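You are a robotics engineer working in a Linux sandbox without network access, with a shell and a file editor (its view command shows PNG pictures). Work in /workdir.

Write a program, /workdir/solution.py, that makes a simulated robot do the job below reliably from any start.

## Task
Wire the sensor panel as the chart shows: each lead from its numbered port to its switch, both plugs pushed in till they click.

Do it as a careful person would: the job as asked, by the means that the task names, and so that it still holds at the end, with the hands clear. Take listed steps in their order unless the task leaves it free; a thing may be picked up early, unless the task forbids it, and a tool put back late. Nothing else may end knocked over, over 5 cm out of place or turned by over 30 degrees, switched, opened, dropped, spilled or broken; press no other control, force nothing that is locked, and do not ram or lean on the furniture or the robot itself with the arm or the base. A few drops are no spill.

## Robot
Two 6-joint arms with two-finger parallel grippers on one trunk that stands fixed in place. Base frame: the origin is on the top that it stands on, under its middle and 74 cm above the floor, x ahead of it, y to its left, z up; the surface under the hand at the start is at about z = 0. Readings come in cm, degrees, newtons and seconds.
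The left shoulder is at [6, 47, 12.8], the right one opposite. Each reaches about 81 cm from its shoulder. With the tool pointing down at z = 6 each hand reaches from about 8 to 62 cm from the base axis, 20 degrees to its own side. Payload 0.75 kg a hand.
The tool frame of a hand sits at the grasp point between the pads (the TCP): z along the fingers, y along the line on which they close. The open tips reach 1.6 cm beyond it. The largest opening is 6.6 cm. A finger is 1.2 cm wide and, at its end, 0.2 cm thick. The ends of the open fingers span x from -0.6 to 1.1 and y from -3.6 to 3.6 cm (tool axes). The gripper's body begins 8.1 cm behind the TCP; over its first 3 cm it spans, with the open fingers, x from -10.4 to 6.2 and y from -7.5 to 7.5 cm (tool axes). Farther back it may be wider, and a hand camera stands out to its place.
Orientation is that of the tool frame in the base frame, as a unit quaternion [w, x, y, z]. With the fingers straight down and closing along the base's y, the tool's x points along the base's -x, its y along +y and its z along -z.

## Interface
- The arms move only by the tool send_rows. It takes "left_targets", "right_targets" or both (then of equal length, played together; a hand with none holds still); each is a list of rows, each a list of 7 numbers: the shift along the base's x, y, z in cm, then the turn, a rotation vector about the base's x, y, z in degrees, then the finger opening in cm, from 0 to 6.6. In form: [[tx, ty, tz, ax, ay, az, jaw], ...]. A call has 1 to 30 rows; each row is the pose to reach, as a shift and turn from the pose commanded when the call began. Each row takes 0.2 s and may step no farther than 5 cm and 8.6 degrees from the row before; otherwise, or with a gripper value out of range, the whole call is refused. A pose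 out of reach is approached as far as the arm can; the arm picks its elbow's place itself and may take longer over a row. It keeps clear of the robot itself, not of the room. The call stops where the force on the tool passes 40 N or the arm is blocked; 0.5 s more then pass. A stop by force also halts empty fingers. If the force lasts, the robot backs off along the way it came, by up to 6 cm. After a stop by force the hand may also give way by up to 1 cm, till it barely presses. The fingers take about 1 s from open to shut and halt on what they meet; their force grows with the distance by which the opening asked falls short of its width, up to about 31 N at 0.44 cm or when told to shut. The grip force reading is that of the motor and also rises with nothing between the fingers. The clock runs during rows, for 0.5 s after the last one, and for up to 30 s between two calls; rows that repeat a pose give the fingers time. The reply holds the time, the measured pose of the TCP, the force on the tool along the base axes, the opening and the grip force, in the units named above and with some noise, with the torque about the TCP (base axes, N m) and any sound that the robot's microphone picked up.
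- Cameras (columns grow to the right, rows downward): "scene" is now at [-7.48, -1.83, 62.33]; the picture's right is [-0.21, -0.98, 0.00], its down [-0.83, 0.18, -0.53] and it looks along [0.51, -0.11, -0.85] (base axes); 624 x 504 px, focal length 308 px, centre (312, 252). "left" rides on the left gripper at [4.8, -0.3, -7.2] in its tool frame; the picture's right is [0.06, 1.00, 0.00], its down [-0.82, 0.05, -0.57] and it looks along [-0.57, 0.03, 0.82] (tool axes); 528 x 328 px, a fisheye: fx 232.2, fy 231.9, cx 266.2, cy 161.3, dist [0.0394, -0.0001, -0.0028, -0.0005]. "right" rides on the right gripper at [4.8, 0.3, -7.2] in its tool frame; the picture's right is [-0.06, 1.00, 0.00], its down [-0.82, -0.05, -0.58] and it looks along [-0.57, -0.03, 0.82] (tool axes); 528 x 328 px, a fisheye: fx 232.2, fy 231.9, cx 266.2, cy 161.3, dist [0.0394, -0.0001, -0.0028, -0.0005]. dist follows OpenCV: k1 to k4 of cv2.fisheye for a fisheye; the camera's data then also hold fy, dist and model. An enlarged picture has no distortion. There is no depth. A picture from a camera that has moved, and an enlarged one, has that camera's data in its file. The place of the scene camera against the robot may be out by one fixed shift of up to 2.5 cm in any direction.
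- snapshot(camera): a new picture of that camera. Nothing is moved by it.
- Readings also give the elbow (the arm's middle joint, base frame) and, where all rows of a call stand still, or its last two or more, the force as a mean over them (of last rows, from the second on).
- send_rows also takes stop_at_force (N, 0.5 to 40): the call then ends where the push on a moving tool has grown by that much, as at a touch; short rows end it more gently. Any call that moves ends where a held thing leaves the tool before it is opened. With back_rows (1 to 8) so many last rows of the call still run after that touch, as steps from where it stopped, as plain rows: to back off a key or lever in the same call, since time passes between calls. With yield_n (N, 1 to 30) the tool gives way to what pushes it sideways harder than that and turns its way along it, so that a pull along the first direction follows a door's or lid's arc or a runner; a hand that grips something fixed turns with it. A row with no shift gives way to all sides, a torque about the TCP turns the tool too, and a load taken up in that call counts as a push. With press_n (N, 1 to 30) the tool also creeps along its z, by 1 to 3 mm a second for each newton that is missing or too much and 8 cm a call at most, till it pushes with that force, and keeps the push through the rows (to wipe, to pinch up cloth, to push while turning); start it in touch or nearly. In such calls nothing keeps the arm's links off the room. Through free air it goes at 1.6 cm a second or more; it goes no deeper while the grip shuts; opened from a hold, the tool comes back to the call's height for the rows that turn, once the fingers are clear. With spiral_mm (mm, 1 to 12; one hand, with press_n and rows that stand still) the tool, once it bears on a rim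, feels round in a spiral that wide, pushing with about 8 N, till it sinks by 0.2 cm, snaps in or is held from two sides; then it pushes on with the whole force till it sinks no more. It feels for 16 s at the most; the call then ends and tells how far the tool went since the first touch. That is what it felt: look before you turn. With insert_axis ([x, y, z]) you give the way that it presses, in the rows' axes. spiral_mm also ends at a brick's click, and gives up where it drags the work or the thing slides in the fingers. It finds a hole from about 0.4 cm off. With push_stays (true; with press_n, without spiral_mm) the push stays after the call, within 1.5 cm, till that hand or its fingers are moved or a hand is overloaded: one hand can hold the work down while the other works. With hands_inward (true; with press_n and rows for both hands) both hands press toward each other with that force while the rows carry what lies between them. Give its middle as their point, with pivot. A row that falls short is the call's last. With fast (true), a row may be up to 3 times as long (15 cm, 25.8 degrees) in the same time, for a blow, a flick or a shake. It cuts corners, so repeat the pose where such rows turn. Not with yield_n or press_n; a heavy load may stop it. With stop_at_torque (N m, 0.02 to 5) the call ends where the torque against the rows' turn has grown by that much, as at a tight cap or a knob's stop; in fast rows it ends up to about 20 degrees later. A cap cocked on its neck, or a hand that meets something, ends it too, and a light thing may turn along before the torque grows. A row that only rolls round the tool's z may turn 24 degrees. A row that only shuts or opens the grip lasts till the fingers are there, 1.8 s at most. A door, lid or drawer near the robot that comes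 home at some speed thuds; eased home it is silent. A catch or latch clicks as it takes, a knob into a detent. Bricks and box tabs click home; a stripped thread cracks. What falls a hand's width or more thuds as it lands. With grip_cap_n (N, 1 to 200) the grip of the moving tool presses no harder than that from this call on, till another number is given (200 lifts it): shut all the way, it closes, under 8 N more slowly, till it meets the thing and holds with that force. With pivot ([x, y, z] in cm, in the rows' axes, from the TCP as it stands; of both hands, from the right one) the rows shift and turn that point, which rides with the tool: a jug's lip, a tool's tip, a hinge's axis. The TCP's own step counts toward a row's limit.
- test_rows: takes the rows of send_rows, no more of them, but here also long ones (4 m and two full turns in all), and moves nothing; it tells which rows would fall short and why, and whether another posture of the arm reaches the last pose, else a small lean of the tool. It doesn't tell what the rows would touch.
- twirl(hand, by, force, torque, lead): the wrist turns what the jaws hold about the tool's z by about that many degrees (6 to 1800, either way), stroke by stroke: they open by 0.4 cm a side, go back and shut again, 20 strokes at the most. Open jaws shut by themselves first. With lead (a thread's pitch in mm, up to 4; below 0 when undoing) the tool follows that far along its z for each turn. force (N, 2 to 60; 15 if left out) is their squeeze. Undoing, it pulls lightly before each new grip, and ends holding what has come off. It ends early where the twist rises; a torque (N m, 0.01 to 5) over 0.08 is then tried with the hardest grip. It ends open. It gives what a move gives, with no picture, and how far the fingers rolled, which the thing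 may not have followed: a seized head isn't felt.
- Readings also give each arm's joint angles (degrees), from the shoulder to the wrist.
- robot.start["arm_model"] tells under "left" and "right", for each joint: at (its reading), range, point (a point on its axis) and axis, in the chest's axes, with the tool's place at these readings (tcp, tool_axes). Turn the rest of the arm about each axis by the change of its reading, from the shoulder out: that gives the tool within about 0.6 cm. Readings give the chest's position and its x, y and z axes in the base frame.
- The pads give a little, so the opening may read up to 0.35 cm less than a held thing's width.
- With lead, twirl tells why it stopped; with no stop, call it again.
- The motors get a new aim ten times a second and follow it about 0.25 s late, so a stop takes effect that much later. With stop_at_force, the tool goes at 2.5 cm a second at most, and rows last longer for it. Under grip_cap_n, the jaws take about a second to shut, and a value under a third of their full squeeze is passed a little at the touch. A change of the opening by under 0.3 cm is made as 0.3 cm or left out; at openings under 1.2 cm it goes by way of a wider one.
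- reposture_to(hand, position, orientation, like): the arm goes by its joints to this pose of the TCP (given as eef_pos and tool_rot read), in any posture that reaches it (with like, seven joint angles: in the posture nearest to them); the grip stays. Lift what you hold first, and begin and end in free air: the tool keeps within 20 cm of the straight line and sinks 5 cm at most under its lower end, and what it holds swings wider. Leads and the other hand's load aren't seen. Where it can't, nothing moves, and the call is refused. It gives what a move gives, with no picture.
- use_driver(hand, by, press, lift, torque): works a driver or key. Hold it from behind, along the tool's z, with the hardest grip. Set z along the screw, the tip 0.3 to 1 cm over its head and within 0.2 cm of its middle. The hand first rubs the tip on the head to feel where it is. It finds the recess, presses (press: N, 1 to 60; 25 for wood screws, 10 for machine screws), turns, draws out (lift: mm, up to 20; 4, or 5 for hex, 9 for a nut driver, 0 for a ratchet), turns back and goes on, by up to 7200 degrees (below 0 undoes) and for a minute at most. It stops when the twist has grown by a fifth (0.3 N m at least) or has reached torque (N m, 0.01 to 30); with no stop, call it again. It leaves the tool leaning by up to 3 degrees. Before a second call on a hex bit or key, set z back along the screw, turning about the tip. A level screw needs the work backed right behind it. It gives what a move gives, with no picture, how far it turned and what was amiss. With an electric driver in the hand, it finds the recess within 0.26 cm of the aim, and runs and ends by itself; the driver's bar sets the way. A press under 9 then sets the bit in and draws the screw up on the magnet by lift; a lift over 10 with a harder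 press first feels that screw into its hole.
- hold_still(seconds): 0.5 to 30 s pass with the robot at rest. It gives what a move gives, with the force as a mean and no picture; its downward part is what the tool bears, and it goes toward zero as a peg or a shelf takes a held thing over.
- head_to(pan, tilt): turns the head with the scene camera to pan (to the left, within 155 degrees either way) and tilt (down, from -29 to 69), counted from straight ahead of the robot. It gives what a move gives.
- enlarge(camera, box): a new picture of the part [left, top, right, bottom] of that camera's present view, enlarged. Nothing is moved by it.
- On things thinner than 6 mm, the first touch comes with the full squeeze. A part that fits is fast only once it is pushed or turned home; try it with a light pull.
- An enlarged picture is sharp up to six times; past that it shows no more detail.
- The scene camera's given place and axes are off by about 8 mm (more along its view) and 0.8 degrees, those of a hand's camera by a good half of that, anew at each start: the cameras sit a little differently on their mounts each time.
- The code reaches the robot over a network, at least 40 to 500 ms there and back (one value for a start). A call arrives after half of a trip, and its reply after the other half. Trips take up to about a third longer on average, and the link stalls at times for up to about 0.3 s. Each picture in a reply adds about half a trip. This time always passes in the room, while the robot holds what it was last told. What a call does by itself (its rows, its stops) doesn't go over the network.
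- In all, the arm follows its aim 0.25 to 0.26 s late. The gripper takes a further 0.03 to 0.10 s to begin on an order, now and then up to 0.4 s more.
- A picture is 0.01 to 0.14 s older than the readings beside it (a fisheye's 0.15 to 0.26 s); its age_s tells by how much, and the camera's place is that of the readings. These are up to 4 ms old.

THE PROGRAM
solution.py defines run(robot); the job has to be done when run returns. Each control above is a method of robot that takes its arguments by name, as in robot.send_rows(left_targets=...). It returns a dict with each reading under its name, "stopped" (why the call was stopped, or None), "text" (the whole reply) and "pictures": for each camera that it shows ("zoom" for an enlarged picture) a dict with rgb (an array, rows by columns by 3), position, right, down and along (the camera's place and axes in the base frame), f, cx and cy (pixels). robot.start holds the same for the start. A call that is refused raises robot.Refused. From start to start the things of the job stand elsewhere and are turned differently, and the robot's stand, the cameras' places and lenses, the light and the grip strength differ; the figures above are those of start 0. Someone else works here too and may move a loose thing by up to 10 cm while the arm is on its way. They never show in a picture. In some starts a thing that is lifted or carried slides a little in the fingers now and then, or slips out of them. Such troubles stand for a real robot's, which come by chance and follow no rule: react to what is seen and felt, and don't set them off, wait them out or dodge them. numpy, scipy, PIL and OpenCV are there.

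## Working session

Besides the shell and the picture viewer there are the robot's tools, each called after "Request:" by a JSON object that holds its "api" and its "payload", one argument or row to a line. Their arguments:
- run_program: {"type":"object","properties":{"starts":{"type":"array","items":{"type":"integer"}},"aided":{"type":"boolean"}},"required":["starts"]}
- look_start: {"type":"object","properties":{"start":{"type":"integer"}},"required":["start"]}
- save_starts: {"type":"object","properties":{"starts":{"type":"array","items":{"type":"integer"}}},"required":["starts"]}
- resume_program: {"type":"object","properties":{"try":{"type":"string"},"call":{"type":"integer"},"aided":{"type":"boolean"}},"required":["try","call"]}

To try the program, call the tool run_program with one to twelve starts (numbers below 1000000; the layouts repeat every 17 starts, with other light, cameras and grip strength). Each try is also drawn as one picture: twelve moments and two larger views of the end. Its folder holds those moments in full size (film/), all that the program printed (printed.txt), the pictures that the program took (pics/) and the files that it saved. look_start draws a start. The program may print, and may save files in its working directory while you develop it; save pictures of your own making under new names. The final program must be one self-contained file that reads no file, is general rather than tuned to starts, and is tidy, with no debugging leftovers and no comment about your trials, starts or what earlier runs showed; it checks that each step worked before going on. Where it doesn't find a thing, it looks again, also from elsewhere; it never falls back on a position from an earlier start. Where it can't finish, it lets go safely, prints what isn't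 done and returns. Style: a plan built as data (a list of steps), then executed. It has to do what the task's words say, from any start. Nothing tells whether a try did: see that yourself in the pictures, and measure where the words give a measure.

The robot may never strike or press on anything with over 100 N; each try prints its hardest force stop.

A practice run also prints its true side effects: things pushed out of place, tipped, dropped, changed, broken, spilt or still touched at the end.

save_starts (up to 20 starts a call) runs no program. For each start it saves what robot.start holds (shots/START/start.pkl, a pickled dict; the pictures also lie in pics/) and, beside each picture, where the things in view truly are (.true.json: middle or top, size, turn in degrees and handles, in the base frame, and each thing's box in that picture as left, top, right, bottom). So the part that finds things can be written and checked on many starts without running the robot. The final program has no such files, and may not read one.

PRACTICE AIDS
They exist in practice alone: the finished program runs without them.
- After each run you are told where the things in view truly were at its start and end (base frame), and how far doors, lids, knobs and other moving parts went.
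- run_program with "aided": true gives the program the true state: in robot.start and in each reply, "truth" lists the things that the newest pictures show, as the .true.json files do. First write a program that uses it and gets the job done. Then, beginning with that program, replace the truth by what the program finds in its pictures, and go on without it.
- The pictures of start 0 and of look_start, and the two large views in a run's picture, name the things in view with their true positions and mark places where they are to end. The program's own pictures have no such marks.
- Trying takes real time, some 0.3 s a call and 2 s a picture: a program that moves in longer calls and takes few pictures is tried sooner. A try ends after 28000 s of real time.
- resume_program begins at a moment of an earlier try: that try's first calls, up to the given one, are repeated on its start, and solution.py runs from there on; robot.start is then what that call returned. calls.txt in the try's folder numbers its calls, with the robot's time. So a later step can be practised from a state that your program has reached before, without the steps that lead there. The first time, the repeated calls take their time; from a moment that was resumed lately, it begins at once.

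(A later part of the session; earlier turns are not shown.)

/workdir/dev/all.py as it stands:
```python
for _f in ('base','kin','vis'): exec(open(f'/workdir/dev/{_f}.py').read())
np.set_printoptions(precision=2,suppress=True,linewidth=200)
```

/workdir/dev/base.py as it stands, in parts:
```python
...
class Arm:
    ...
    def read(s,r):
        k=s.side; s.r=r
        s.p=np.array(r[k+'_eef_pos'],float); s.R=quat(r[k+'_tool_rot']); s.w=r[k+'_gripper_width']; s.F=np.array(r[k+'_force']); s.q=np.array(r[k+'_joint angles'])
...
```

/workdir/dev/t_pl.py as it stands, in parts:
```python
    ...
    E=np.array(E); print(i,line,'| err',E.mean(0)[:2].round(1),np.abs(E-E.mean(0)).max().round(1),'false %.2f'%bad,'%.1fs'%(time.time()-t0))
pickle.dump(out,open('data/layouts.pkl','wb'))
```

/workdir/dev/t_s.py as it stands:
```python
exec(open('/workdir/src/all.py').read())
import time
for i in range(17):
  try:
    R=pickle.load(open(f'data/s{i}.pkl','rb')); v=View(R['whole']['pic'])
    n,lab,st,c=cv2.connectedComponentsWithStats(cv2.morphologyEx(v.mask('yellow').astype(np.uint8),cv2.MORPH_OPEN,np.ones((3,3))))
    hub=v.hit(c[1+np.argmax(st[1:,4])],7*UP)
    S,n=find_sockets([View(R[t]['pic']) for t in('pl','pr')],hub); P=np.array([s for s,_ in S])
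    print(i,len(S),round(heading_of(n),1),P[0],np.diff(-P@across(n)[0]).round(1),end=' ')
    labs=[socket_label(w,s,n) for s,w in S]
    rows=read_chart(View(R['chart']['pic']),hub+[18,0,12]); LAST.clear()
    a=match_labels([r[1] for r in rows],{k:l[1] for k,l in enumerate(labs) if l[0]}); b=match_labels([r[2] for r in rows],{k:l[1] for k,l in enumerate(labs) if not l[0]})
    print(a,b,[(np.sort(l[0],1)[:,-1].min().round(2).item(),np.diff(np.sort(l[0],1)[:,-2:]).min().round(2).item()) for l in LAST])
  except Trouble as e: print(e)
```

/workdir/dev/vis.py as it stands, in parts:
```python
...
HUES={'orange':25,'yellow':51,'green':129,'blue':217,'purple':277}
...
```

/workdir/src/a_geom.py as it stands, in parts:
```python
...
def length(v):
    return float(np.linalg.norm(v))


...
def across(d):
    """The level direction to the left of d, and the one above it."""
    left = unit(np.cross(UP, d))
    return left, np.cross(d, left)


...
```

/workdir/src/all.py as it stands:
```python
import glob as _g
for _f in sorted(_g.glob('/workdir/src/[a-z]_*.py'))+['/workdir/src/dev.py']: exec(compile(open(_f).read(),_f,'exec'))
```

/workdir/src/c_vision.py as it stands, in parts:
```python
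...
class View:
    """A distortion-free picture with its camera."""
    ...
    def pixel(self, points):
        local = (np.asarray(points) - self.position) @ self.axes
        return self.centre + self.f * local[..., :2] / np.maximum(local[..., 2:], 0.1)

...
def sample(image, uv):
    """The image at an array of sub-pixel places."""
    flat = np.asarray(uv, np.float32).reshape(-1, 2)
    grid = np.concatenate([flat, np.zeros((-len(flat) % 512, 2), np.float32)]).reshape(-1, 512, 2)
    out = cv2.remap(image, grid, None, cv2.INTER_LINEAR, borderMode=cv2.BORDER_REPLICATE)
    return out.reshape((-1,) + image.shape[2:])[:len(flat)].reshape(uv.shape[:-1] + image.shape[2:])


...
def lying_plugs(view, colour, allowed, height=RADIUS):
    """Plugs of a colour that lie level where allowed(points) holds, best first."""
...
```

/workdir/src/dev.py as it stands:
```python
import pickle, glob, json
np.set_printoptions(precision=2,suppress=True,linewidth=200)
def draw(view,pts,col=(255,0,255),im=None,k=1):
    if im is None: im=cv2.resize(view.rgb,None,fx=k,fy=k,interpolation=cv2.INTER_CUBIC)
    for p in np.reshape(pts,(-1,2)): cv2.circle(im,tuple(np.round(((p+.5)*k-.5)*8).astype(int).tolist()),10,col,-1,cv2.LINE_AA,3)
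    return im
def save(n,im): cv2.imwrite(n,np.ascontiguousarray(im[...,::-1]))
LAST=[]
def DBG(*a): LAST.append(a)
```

```bash
cd /workdir; cat > dev/t_c.py <<'E'
exec(open('/workdir/src/all.py').read())
Ls=pickle.load(open('data/layouts.pkl','rb')); ims=[]; true=[]
def crop(w,p,txt):
    c=w.pixel(p.at(-1)); im=cv2.getRectSubPix(draw(w,w.pixel(p.at(np.array([0,2.2])))),(100,60),tuple(map(float,c))); im=cv2.resize(im,None,fx=1.9,fy=1.9); cv2.putText(im,txt,(2,12),0,.45,(0,0,0)); return im
for i in range(17):
    R=pickle.load(open(f'data/s{i}.pkl','rb')); P,n=Ls[i]['P'],Ls[i]['n']; l=across(n)[0]
    ok=lambda p:(((p-P[0])@n<-1)|((p-P[0])@l>6)|((p-P[-1])@l<-6))&((p-P[0])@n<8)
    V=[View(R[t]['pic']) for t in('tl','tr')]
    for col in HUES:
        pl=sorted([(p,w) for w in V for p in lying_plugs(w,col,ok)],key=lambda p:-p[0].score); keep=[]
        for p in pl:
            if all(length(p[0].origin-k[0].origin)>3 for k in keep): keep.append(p)
        true+=[(p.score,crop(w,p,f'{i} {col} {p.score:.2f}')) for p,w in keep[:2]]
        ims+=[(p.score,crop(w,p,f'{i} {col} {p.score:.2f}')) for p,w in keep[2:3]]
true.sort(key=lambda t:t[0]); ims.sort(key=lambda t:-t[0]); print(np.percentile([t[0] for t in true],[5,25,50]))
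R=pickle.load(open('data/s3.pkl','rb')); P,n=Ls[3]['P'],Ls[3]['n']; l=across(n)[0]; out=[]
for t,c in (('pl',P[0]),('pr',P[-1])):
    w=View(R[t]['pic']); U,Z=np.meshgrid(np.arange(19,-19,-.05),np.arange(13,-6,-.05)); im=sample(w.rgb,w.pixel(c+U[...,None]*l+Z[...,None]*UP)).copy()
    for k in range(-6,13,2): cv2.line(im,(0,(13-k)*20),(760,(13-k)*20),(0,255,255),1); cv2.putText(im,str(k+5),(0,(13-k)*20),0,.4,(255,0,0))
    for k in range(-18,19,2): cv2.line(im,((19-k)*20,0),((19-k)*20,10),(0,255,255),1); cv2.putText(im,str(k),((19-k)*20,20),0,.4,(255,0,0))
    out.append(im)
save('v/a.png',np.vstack([np.hstack([t[1] for t in true[:8]]),np.hstack([t[1] for t in ims[:8]]),np.hstack([t[1] for t in ims[8:16]]),np.hstack(out)]))
E
python3 dev/t_c.py;  python3 dev/t_s.py | sed -n '7p;12p'
```

```text
[0.96 0.98 0.99]
6 10 -1.4 [40.77 34.58  5.  ] [8.1 8.5 3.4 3.4 6.8 3.4 8.4 7.4 7.4] a label can't be read
11 10 -0.4 [44.25 18.53  5.  ] [7.8 8.3 3.3 3.3 6.6 3.3 8.3 7.3 7.3] a label can't be read
```

View /workdir/v/a.png

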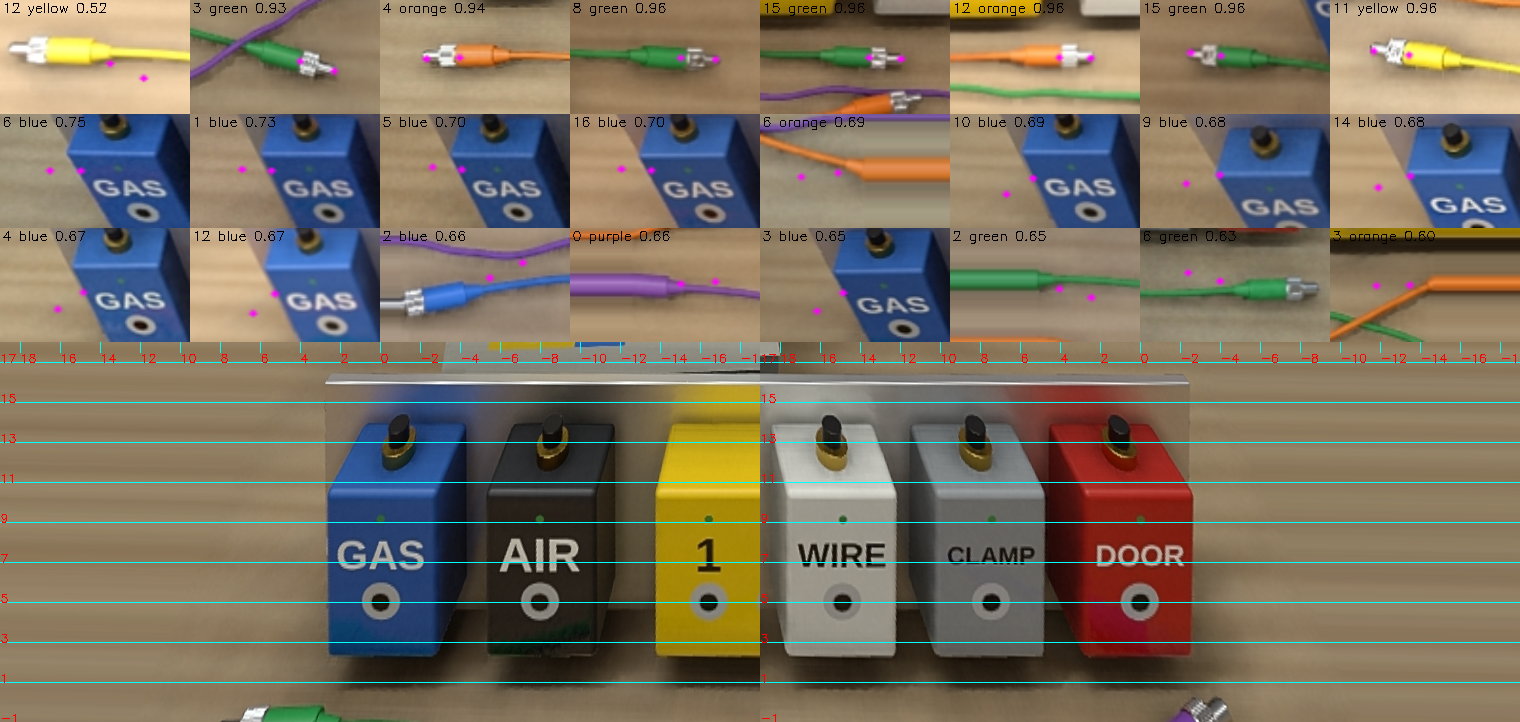

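```bash
cd /workdir && ls -la . src dev data | head -120 && cat src/all.py src/dev.py src/a_geom.py
```

```text
.:
total 72
drwxr-xr-x 11 agent agent  4096 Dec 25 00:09 .
drwxr-xr-x 22 root  root   4096 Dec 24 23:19 ..
drwxr-xr-x  2 agent agent  4096 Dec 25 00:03 __pycache__
drwxr-xr-x  2 agent agent  4096 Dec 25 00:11 data
drwxr-xr-x  2 agent agent  4096 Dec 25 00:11 dev
-rwxr-xr-x  1 agent agent    91 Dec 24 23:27 mk
-rw-r--r--  1 agent agent   626 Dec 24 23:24 mont.py
drwxr-xr-x  2 agent agent  4096 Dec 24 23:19 pics
drwxr-xr-x 37 agent agent  4096 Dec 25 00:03 runs
drwxr-xr-x 19 agent agent  4096 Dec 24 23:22 shots
-rw-r--r--  1 agent agent 17839 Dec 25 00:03 solution.py
drwxr-xr-x  2 agent agent  4096 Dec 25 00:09 src
drwxr-xr-x  3 agent agent  4096 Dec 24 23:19 start0
drwxr-xr-x  2 agent agent  4096 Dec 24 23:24 v

data:
total 122300
drwxr-xr-x  2 agent agent    4096 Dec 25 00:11 .
drwxr-xr-x 11 agent agent    4096 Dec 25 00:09 ..
-rw-r--r--  1 agent agent   26216 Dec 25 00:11 layouts.pkl
-rw-r--r--  1 agent agent 7362327 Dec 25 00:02 s0.pkl
-rw-r--r--  1 agent agent 7361329 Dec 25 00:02 s1.pkl
-rw-r--r--  1 agent agent 7361330 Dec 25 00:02 s10.pkl
-rw-r--r--  1 agent agent 7361336 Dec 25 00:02 s11.pkl
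-rw-r--r--  1 agent agent 7361330 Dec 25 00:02 s12.pkl
-rw-r--r--  1 agent agent 7361327 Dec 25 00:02 s13.pkl
-rw-r--r--  1 agent agent 7361331 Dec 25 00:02 s14.pkl
-rw-r--r--  1 agent agent 7361334 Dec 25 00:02 s15.pkl
-rw-r--r--  1 agent agent 7361326 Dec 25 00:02 s16.pkl
-rw-r--r--  1 agent agent 7361331 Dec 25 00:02 s2.pkl
-rw-r--r--  1 agent agent 7361335 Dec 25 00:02 s3.pkl
-rw-r--r--  1 agent agent 7361334 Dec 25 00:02 s4.pkl
-rw-r--r--  1 agent agent 7361335 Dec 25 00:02 s5.pkl
-rw-r--r--  1 agent agent 7361201 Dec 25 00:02 s6.pkl
-rw-r--r--  1 agent agent 7361324 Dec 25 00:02 s7.pkl
-rw-r--r--  1 agent agent 7361323 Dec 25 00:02 s8.pkl
-rw-r--r--  1 agent agent 7361324 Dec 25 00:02 s9.pkl

dev:
total 128
drwxr-xr-x  2 agent agent 4096 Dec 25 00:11 .
drwxr-xr-x 11 agent agent 4096 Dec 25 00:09 ..
-rw-r--r--  1 agent agent  136 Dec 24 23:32 all.py
-rw-r--r--  1 agent agent 4437 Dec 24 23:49 arm2.py
-rw-r--r--  1 agent agent 2748 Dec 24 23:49 base.py
-rw-r--r--  1 agent agent 1008 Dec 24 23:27 e1.py
-rw-r--r--  1 agent agent 1345 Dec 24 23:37 e2.py
-rw-r--r--  1 agent agent  573 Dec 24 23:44 e3.py
-rw-r--r--  1 agent agent  851 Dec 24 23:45 e4.py
-rw-r--r--  1 agent agent 2089 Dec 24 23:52 e5.py
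-rw-r--r--  1 agent agent 1618 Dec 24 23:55 e6.py
-rw-r--r--  1 agent agent 1131 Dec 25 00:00 e7.py
-rw-r--r--  1 agent agent  827 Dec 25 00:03 e8.py
-rw-r--r--  1 agent agent 1077 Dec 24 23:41 kin.py
-rw-r--r--  1 agent agent 1810 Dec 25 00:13 t_c.py
-rw-r--r--  1 agent agent 1362 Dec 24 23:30 t_col.py
-rw-r--r--  1 agent agent  827 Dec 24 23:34 t_f.py
-rw-r--r--  1 agent agent  822 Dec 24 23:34 t_f2.py
-rw-r--r--  1 agent agent  810 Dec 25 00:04 t_g.py
-rw-r--r--  1 agent agent  818 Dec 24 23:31 t_j.py
-rw-r--r--  1 agent agent  570 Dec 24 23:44 t_k.py
-rw-r--r--  1 agent agent  360 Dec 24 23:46 t_m.py
-rw-r--r--  1 agent agent 1311 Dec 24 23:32 t_p.py
-rw-r--r--  1 agent agent  583 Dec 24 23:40 t_p2.py
-rw-r--r--  1 agent agent 1581 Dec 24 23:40 t_p3.py
-rw-r--r--  1 agent agent 1486 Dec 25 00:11 t_pl.py
-rw-r--r--  1 agent agent  967 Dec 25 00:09 t_s.py
-rw-r--r--  1 agent agent 1268 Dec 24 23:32 t_v.py
-rw-r--r--  1 agent agent 8750 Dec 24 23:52 vis.py

src:
total 40
drwxr-xr-x  2 agent agent  4096 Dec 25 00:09 .
drwxr-xr-x 11 agent agent  4096 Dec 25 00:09 ..
-rw-r--r--  1 agent agent  2419 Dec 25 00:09 a_geom.py
-rw-r--r--  1 agent agent   137 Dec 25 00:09 all.py
-rw-r--r--  1 agent agent 18419 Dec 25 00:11 c_vision.py
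-rw-r--r--  1 agent agent   469 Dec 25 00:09 dev.py
import glob as _g
for _f in sorted(_g.glob('/workdir/src/[a-z]_*.py'))+['/workdir/src/dev.py']: exec(compile(open(_f).read(),_f,'exec'))
import pickle, glob, json
np.set_printoptions(precision=2,suppress=True,linewidth=200)
def draw(view,pts,col=(255,0,255),im=None,k=1):
    if im is None: im=cv2.resize(view.rgb,None,fx=k,fy=k,interpolation=cv2.INTER_CUBIC)
    for p in np.reshape(pts,(-1,2)): cv2.circle(im,tuple(np.round(((p+.5)*k-.5)*8).astype(int).tolist()),10,col,-1,cv2.LINE_AA,3)
    return im
def save(n,im): cv2.imwrite(n,np.ascontiguousarray(im[...,::-1]))
LAST=[]
def DBG(*a): LAST.append(a)
"""Wire the sensor panel as its chart shows.

The head camera reads the chart and finds sockets and plugs; each hand's own
camera then guides the grasp and the way into the socket. Lengths are in cm,
angles in degrees, forces in N.
"""
from dataclasses import dataclass
from itertools import product

import cv2
import numpy as np
from scipy import ndimage
from scipy.optimize import least_squares, linear_sum_assignment
from scipy.spatial.transform import Rotation

UP = np.array([0.0, 0.0, 1.0])


class Trouble(Exception):
    """An attempt went wrong in a way that a fresh look may mend."""


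# ---------------------------------------------------------------- geometry

def unit(v):
    v = np.asarray(v, float)
    return v / np.linalg.norm(v, axis=-1, keepdims=True)


def length(v):
    return float(np.linalg.norm(v))


def wrap(angle):
    return (angle + 180) % 360 - 180


def turn(vector):
    return Rotation.from_rotvec(np.asarray(vector, float), degrees=True).as_matrix()


def turn_vector(R):
    return Rotation.from_matrix(R).as_rotvec(degrees=True)


def about(axis, angle):
    c, s = np.cos(np.radians(angle)), np.sin(np.radians(angle))
    i, j = (axis + 1) % 3, (axis + 2) % 3
    R = np.eye(3)
    R[i, i], R[i, j], R[j, i], R[j, j] = c, -s, s, c
    return R


def level(heading):
    a = np.radians(heading)
    return np.stack([np.cos(a), np.sin(a), 0 * a], -1)


def heading_of(d):
    return float(np.degrees(np.arctan2(d[1], d[0])))


def pitch_of(d):
    return float(np.degrees(np.arcsin(d[2])))


def across(d):
    """The level direction to the left of d, and the one above it."""
    left = unit(np.cross(UP, d))
    return left, np.cross(d, left)


def aligning(a, b):
    """The shortest turn that takes direction a to direction b."""
    axis = np.cross(a, b)
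    return turn(axis * np.degrees(np.arctan2(length(axis), a @ b)) / max(length(axis), 1e-9))


def tool(heading, lean, roll=0.0):
    """Fingers down, leaning toward the heading and rolled about it."""
    return about(2, heading) @ about(0, roll) @ about(1, 180 - lean)


def tool_angles(R):
    """Heading, lean and roll of an orientation; the inverse of tool()."""
    heading = np.degrees(np.arctan2(-R[0, 1], R[1, 1]))
    return np.array([heading, 180 - np.degrees(np.arctan2(-R[2, 0], R[2, 2])) % 360, pitch_of(R[:, 1])])


def box_corners(low, high):
    return np.array(list(product(*zip(low, high))), float)
```

```bash
cd /workdir && cat src/c_vision.py
```

```text
# ---------------------------------------------------------------- pictures

HUES = {"orange": 25, "yellow": 51, "green": 129, "blue": 217, "purple": 277}


class View:
    """A distortion-free picture with its camera."""

    def __init__(self, picture, shift=0.0):
        self.rgb = picture["rgb"]
        self.f = float(picture["f"])
        self.centre = np.array([picture["cx"], picture["cy"]], float) - 0.5
        self.position = np.array(picture["position"], float) + shift
        axes = np.array([picture["right"], picture["down"], picture["along"]], float).T
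        self.axes = Rotation.from_matrix(axes).as_matrix()
        self.size = np.array(self.rgb.shape[1::-1])
        self.smooth = cv2.GaussianBlur(self.rgb.astype(np.float32), (0, 0), 0.8)
        self.hsv = cv2.cvtColor(self.smooth / 255, cv2.COLOR_RGB2HSV)

    def pixel(self, points):
        local = (np.asarray(points) - self.position) @ self.axes
        return self.centre + self.f * local[..., :2] / np.maximum(local[..., 2:], 0.1)

    def ray(self, uv):
        n = (np.asarray(uv, float) - self.centre) / self.f
        return unit(np.concatenate([n, np.ones_like(n[..., :1])], -1) @ self.axes.T)

    def hit(self, uv, point, normal=UP):
        """Where the rays of these pixels meet a plane."""
        ray = self.ray(uv)
        return self.position + ray * (((point - self.position) @ normal) / (ray @ normal))[..., None]

    def scale(self, points):
        """Pixels to the cm at these points."""
        return self.f / ((np.asarray(points) - self.position) @ self.axes[:, 2])

    def inside(self, uv, margin=2):
        return np.all((uv > margin) & (uv < self.size - 1 - margin), -1)

    def mask(self, colour):
        hue, saturation, value = np.moveaxis(self.hsv, -1, 0)
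        spread, least = {"orange": (11, 0.57), "yellow": (11, 0.52)}.get(colour, (28, 0.3))
        return (np.abs(wrap(hue - HUES[colour])) < spread) & (saturation > least) & (value > 0.13)


def sample(image, uv):
    """The image at an array of sub-pixel places."""
    flat = np.asarray(uv, np.float32).reshape(-1, 2)
    grid = np.concatenate([flat, np.zeros((-len(flat) % 512, 2), np.float32)]).reshape(-1, 512, 2)
    out = cv2.remap(image, grid, None, cv2.INTER_LINEAR, borderMode=cv2.BORDER_REPLICATE)
    return out.reshape((-1,) + image.shape[2:])[:len(flat)].reshape(uv.shape[:-1] + image.shape[2:])


def disc(diameter):
    return cv2.getStructuringElement(cv2.MORPH_ELLIPSE, (int(diameter) | 1,) * 2)


def depth_in(mask):
    return cv2.distanceTransform(mask.astype(np.uint8), cv2.DIST_L2, 5)


def distance_field(mask):
    """A function from pixels to their signed distance from the mask's border."""
    field = np.where(mask, 0.5 - depth_in(mask), depth_in(~mask) - 0.5).astype(np.float32)
    field = cv2.GaussianBlur(np.clip(field, -999, 999), (0, 0), 0.8)
    return lambda uv: ndimage.map_coordinates(field, uv.T[::-1], order=1, mode="nearest")


def find_edges(view, points, tangents, reach):
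    """The strongest edge beside each model point: pixel, edge, normal, strength."""
    uv = view.pixel(points)
    along = unit(view.pixel(points + 0.01 * tangents) - uv)
    normal = along[:, ::-1] * [1, -1]
    t = np.arange(-reach, reach + 0.01, 0.5)
    line = uv[:, None] + t[:, None] * normal[:, None]
    profile = sum(sample(view.smooth, line + k * along[:, None]) for k in (-1, 0, 1)) / 3
    slope = np.linalg.norm(profile[:, 2:] - profile[:, :-2], axis=-1)
    best = np.clip(np.argmax(slope * np.exp(-0.5 * (t[1:-1] / reach) ** 2), 1), 1, slope.shape[1] - 2)
    a, b, c = (slope[np.arange(len(uv)), best + k] for k in (-1, 0, 1))
    offset = t[best + 1] + 0.5 * np.clip(0.5 * (a - c) / np.minimum(a - 2 * b + c, -1e-6), -1, 1)
    return uv, uv + offset[:, None] * normal, normal, b


# ---------------------------------------------------------------- plugs

# Along a plug, from the joint of its coloured body and its metal collar.
RADIUS, BODY, CONE, COLLAR, TIP, GRIP = 0.7, 2.43, 0.965, 1.12, 2.22, -1.3
OUTLINE = 999


@dataclass
class Plug:
    origin: np.ndarray
    axis: np.ndarray
    score: float = 0.0

    def at(self, s):
        return self.origin + np.multiply.outer(s, self.axis)


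def plug_edges(held):
    """Rows of (bounds the colour, place along the axis, radius, angle from the camera's side)."""
    span = np.linspace
    near, far = span(-60, 60, 13), np.r_[span(95, 122, 5), span(-122, -95, 5)]
    side = np.r_[span(-2.35, -2.05, 4), span(-0.25, -0.1, 2)] if held else span(-2.35, -0.15, 12)
    t = span(0.35, 0.9, 6)
    cone = -BODY - t * CONE, 0.508 - 0.178 * t
    parts = [(1, side, RADIUS, OUTLINE), (1, side, RADIUS, -OUTLINE), (1, *cone, OUTLINE), (1, *cone, -OUTLINE),
             (1, 0, 0.687, span(-70, 70, 21)), (1, 0.068 - BODY, RADIUS, far),
             (1, -BODY - CONE, 0.33, np.r_[span(100, 118, 3), span(-118, -100, 3)]),
             (0, 0.068 - BODY, RADIUS, near), (0, -BODY, 0.665, near), (0, -BODY, 0.508, near),
             (0, -BODY - CONE, 0.33, near[::2]), (0, 0.994, 0.74, near), (0, 2.1, 0.383, span(-55, 55, 9))]
    return np.vstack([np.column_stack(np.broadcast_arrays(*part)) for part in parts])


def plug_points(camera, plug, edges):
    """The model's edge points and their tangents, as seen from the camera."""
    _, s, radius, angle = edges.T
    toward = camera - plug.origin
    toward = toward - (toward @ plug.axis) * plug.axis
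    limb = np.abs(angle) == OUTLINE
    a = np.where(limb, np.sign(angle) * np.arccos(np.minimum(radius / length(toward), 1)), np.radians(angle))
    out = np.outer(np.cos(a), unit(toward)) + np.outer(np.sin(a), np.cross(plug.axis, unit(toward)))
    return plug.at(s) + radius[:, None] * out, np.where(limb[:, None], plug.axis, np.cross(plug.axis, out))


def fit_plug(view, colour, guess, held=False):
    """A plug's pose from a close view: first by its colour's border, then by all its edges."""
    edges = plug_edges(held)
    border = edges[:, 0] > 0
    distance = distance_field(view.mask(colour))
    left, above = across(guess.axis)

    def pose(x):
        return Plug(guess.origin + x[:3], unit(guess.axis + x[3] * left + x[4] * above))

    def pixels(x, rows=edges):
        return view.pixel(plug_points(view.position, pose(x), rows)[0])

    def off_border(x):
        uv = pixels(x, edges[border])
        return np.r_[distance(uv) * view.inside(uv), x[4] / np.radians(8), 0.3 * x[:3]]

    coarse = np.zeros(5)
    for cm in (0.3, 0.08, 0):
        coarse = least_squares(off_border, coarse, loss="cauchy", f_scale=max(cm * view.scale(guess.origin), 1),
                               x_scale=[1, 1, 1, 0.3, 0.3], max_nfev=25).x
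    fits = []
    for tilt in np.radians([0, -2, 2, -4, 4]):
        x = coarse + [0, 0, 0, 0, tilt]
        for reach in (3, 2, 2):
            uv, edge, normal, strength = find_edges(view, *plug_points(view.position, pose(x), edges), reach)
            weight = np.clip(strength / np.where(border, 8, 4), 0, 1) * view.inside(uv)
            miss = np.sum((uv - edge) * normal, 1)
            J = np.stack([np.sum((pixels(x + 1e-4 * k) - uv) * normal, 1) / 1e-4 for k in np.eye(5)], 1)
            step = np.zeros(5)
            for _ in range(5):
                w = weight / (1 + ((miss + J @ step) / 0.5) ** 2)
                step = -np.linalg.solve(J.T @ (w[:, None] * J) + np.eye(5), J.T @ (w * miss))
            x, miss = x + step, miss + J @ step
        fits.append(pose(x))
        fits[-1].score = float(np.mean(weight / (1 + (miss / 0.6) ** 2)))
    return max(fits, key=lambda plug: plug.score)


def lying_plugs(view, colour, allowed, height=RADIUS):
    """Plugs of a colour that lie level where allowed(points) holds, best first."""
    mask = view.mask(colour)
    thick = depth_in(mask)
    v, u = np.nonzero(thick > 1)
    seeds = view.hit(np.c_[u, v], height * UP)
    seeds = seeds[(thick[v, u] > 0.36 * view.scale(seeds)) & (view.scale(seeds) > 0) & allowed(seeds)]
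    if not len(seeds):
        return []
    seeds = seeds[np.unique(np.round(seeds[:, :2] / 0.3), axis=0, return_index=True)[1]]
    seeds = seeds[::len(seeds) // 400 + 1]
    paint = cv2.GaussianBlur(mask.astype(np.float32), (0, 0), 0.6)
    metal = np.clip((0.45 - view.hsv[..., 1]) / 0.3, 0, 1).astype(np.float32) * (1 - paint)
    # Probes: along the axis, beside it, toward the camera, weight of colour, weight of metal.
    probes = np.array([(s, side, 0, 1, 0) for s in (-2.3, -1.8, -1.3, -0.8, -0.3) for side in (-0.48, 0, 0.48)]
                      + [(s, side, 0, -1, 0) for s in (-3.2, -2.2, -1.2, -0.2) for side in (-0.98, 0.98)]
                      + [(s, 0, 0, 1, 0) for s in (-2.8, -3.2, -3.7, -4.2)]
                      + [(s, side, 0.6, -1.5, 0.7) for s in (0.25, 0.8) for side in (-0.4, 0, 0.4)]
                      + [(1.6, 0, 0.35, -2, 0.5), (-0.2, 0, 0.7, 2, 0)])

    def score(middles, headings):
        axis = level(headings)
        side = unit(np.cross(axis, view.position - middles))
        points = (middles[:, None] + (probes[:, :1] - GRIP) * axis[:, None] + probes[:, 1:2] * side[:, None]
                  + probes[:, 2:3] * np.cross(side, axis)[:, None])
        uv = view.pixel(points)
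        total = sample(paint, uv) @ probes[:, 3] + sample(metal, uv) @ probes[:, 4]
        return total / np.maximum(probes[:, 3:], 0).sum() * view.inside(uv[:, 7])

    headings = np.arange(-180, 180, 15.0)
    scores = score(np.repeat(seeds, len(headings), 0), np.tile(headings, len(seeds))).reshape(len(seeds), -1)
    steps = np.array(list(product((-1, 0, 1), repeat=3)))
    plugs = []
    while len(plugs) < 4 and scores.max() > 0.3:
        i, j = np.unravel_index(np.argmax(scores), scores.shape)
        middle, heading = seeds[i], headings[j]
        for size in (0.2, 0.15, 0.1, 0.05):
            middles, turned = middle + steps * [size, size, 0], heading + 35 * size * steps[:, 2]
            near = score(middles, turned)
            best = near > near.max() - 0.01
            middle, heading = middles[best].mean(0), turned[best].mean()
        plugs.append(Plug(middle - GRIP * level(heading), level(heading), float(near.max())))
        scores[np.linalg.norm(seeds - seeds[i], axis=1) < 2.2] = 0
    return sorted(plugs, key=lambda plug: -plug.score)


# ---------------------------------------------------------------- sockets

RING, HOLE, SOCKET_HEIGHT = 0.9365, 0.42, 5.0


def find_holes(view, point):
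    """Pixels of dark round holes in pale rings, about as far away as the point."""
    scale = view.scale(point)
    grey = view.smooth.max(-1)
    around = cv2.morphologyEx(grey, cv2.MORPH_CLOSE, disc(1.3 * scale))
    holes = []
    for share in (0.35, 0.5, 0.65):
        dark = (grey < share * around).astype(np.uint8)
        for contour in cv2.findContours(dark, cv2.RETR_EXTERNAL, cv2.CHAIN_APPROX_NONE)[0]:
            if len(contour) < 10:
                continue
            centre, sides, _ = cv2.fitEllipse(contour)
            small, large = sorted(sides)
            if (0.5 < large / (2 * HOLE * scale) < 1.5 and small > 0.4 * large
                    and abs(cv2.contourArea(contour) / (np.pi * small * large / 4) - 1) < 0.08
                    and all(length(centre - other) > large / 2 for other in holes)):
                holes.append(np.array(centre))
    return np.reshape(holes, (-1, 2))


def ringed(view, centres, normal):
    """Whether a grey ring lies round each of these places on the panel's face."""
    left, above = across(normal)
    a = np.radians(np.arange(0, 360, 20))[:, None]
    uv = view.pixel(centres[:, None] + 0.7 * (np.cos(a) * left + np.sin(a) * above))
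    colours = sample(view.smooth, uv)
    hole = sample(view.smooth, view.pixel(centres)).max(-1)[:, None]
    pale = (colours.min(-1) > 0.55 * colours.max(-1)) & (colours.max(-1) > 1.3 * hole)
    return pale.mean(1) > 0.75


def fit_ring(view, centre, normal, tilt_spread, arc=(0, 360)):
    """Centre and normal of a socket's ring from its outer edge, and the share of it that was seen."""
    left, above = across(normal)
    a = np.radians(np.arange(*arc, 5.0))[:, None]

    def ring(x):
        m = unit(normal + x[3] * left + x[4] * above)
        u, v = across(m)
        return centre + x[:3] + RING * (np.cos(a) * u + np.sin(a) * v), np.cos(a) * v - np.sin(a) * u, m

    x = np.zeros(5)
    for cm in (0.2, 0.08, 0):
        reach = max(cm * view.scale(centre), 2.5)
        uv, edge, outward, strength = find_edges(view, *ring(x)[:2], reach)
        weight = np.clip(strength / 5, 0, 1) * view.inside(uv)
        fit = least_squares(lambda y: np.r_[weight * np.sum((view.pixel(ring(y)[0]) - edge) * outward, 1),
                                            0.3 * y[3:] / np.radians(tilt_spread)],
                            x, loss="cauchy", f_scale=max(reach / 6, 0.4))
        x = fit.x
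    return centre + x[:3], ring(x)[2], float(np.mean((np.abs(fit.fun[:-2]) < 0.8) & (weight > 0.3)))


def find_sockets(views, near):
    """The row of sockets from left to right, the view that shows each, and the way into them."""
    found = []
    for view in views:
        centres = view.hit(find_holes(view, near), SOCKET_HEIGHT * UP)
        if len(centres):
            found += [(c, view) for c in centres[ringed(view, centres, level(0))]]
    points = np.reshape([c for c, _ in found], (-1, 3))
    rows = [np.abs((points - a) @ across(unit(b - a))[0]) < 0.4
            for a, b in product(points, points) if b[1] - a[1] > 15]
    if not rows:
        raise Trouble("no row of sockets in view")
    row = max(rows, key=np.sum)
    sockets = []
    for centre, view in sorted((f for f, ok in zip(found, row) if ok), key=lambda f: -f[0][1]):
        whole = view.inside(view.pixel(centre + box_corners([0, -3, 0], [0, 3, 4]))).all()
        if whole and not (sockets and length(centre - sockets[-1][0]) < 1.5):
            sockets.append((centre, view))
    slope = np.polyfit(points[row, 1], points[row, 0], 1)[0]
    return sockets, unit([1, -slope, 0])


# ---------------------------------------------------------------- reading

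def glyph(patch):
    """The print on a plain patch, cut to its bounds, at a few slants; compared by dot product."""
    ink = np.linalg.norm(patch - np.median(patch, (0, 1)), axis=-1)
    ink = np.clip(ink / np.percentile(ink, 97), 0, 1).astype(np.float32)
    labels = ndimage.label(ink > 0.55)[0]
    middle = np.unique(labels[int(0.4 * len(ink)):int(0.6 * len(ink))])
    rim = np.r_[0, labels[:, 0], labels[:, -1], np.intersect1d(labels[:3], labels[-3:])]
    v, u = np.nonzero(np.isin(labels, np.setdiff1d(middle, rim)))
    if len(v) < 10:
        raise Trouble("a label can't be read")
    forms = []
    for slant in (-0.12, -0.06, 0, 0.06, 0.12):
        upright = u - slant * v
        x, y = np.meshgrid(np.linspace(upright.min(), upright.max(), 64), np.linspace(v.min(), v.max(), 24))
        form = cv2.GaussianBlur(sample(ink, np.stack([x + slant * y, y], -1)), (0, 0), 1.2).ravel()
        forms.append(unit(form - form.mean()))
    return np.array(forms)


def socket_label(view, centre, normal):
    """Whether a socket is a port of the yellow hub, and the print above it."""
    left = across(normal)[0]

    def patch(half_width):
        u, v = np.meshgrid(np.arange(half_width, -half_width, -0.04), np.arange(3.8, 1.05, -0.04))
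        return view.pixel(centre + u[..., None] * left + v[..., None] * UP)

    port = sample(view.mask("yellow").astype(np.float32), patch(1.4)).mean() > 0.5
    return port, glyph(sample(view.rgb.astype(np.float32), patch(1.4 if port else 2.7)))


def plates(view, mask, scale, least_width, most_width):
    """Printed rectangles in a mask from top to bottom, each as (middle pixel, glyph)."""
    out = []
    whole = cv2.morphologyEx(mask.astype(np.uint8), cv2.MORPH_CLOSE, np.ones((1, int(0.8 * scale) | 1)))
    for contour in cv2.findContours(whole, cv2.RETR_LIST, cv2.CHAIN_APPROX_SIMPLE)[0]:
        if not 8 < cv2.contourArea(contour) / scale ** 2 < 150:
            continue
        filled = cv2.drawContours(np.zeros(mask.shape, np.uint8), [contour], 0, 1, -1)
        v, u = np.nonzero(cv2.morphologyEx(filled, cv2.MORPH_OPEN, np.ones((int(2.6 * scale) | 1, 3))))
        if not len(v) or mask[v, u].mean() < 0.5:
            continue
        corners = np.array([(u[k], v[k]) for k in (np.argmin(u + v), np.argmax(u - v), np.argmax(u + v), np.argmin(u - v))], np.float32)
        if not least_width < length(corners[1] - corners[0]) / scale < most_width or np.ptp(v) > 7.5 * scale:
            continue
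        frame = np.float32([[-1, -1], [120, -1], [120, 60], [-1, 60]])
        patch = cv2.warpPerspective(view.rgb.astype(np.float32), cv2.getPerspectiveTransform(corners, frame), (120, 60))
        out.append((corners.mean(0), patch))
    return sorted(out, key=lambda plate: plate[0][1])


def read_chart(view, near):
    """The chart's rows as (colour, port's glyph, switch's glyph)."""
    scale = view.scale(near)
    masks = {colour: view.mask(colour).astype(np.float32) for colour in HUES}
    grey = view.smooth.max(-1)
    dark = (grey < 0.62 * cv2.morphologyEx(grey, cv2.MORPH_CLOSE, np.ones((int(7 * scale), 1)))) & (view.hsv[..., 1] < 0.5)
    ports, switches = plates(view, masks["yellow"] > 0, scale, 3, 8), plates(view, dark, scale, 7, 14)
    rows = []
    for colour, mask in masks.items():
        band = cv2.dilate(mask, np.ones((int(2.4 * scale) | 1, 1)))
        lines = [(sample(band, np.linspace(a[0], b[0], 40)[7:30]).mean(), a[1], b[1])
                 for a, b in product(ports, switches) if b[0][0] - a[0][0] > 15 * scale]
        share, port, switch = max(lines, key=lambda line: line[0], default=(0, None, None))
        if share > 0.7:
            rows.append((colour, glyph(port), glyph(switch)))
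    if not rows or len(rows) < min(len(ports), len(switches)):
        raise Trouble("the chart can't be read")
    return rows


def match_labels(printed, labels):
    """For each printed glyph the key of the label that looks like it."""
    keys = list(labels)
    if len(keys) < len(printed):
        raise Trouble("not all sockets were found")
    likeness = np.array([[(forms @ labels[key].T).max() for key in keys] for forms in printed])
    rows, columns = linear_sum_assignment(-likeness)
    DBG(likeness)
    if likeness[rows, columns].min() < 0.5:
        raise Trouble("the chart's labels don't match the panel's")
    return [keys[c] for c in columns]
```

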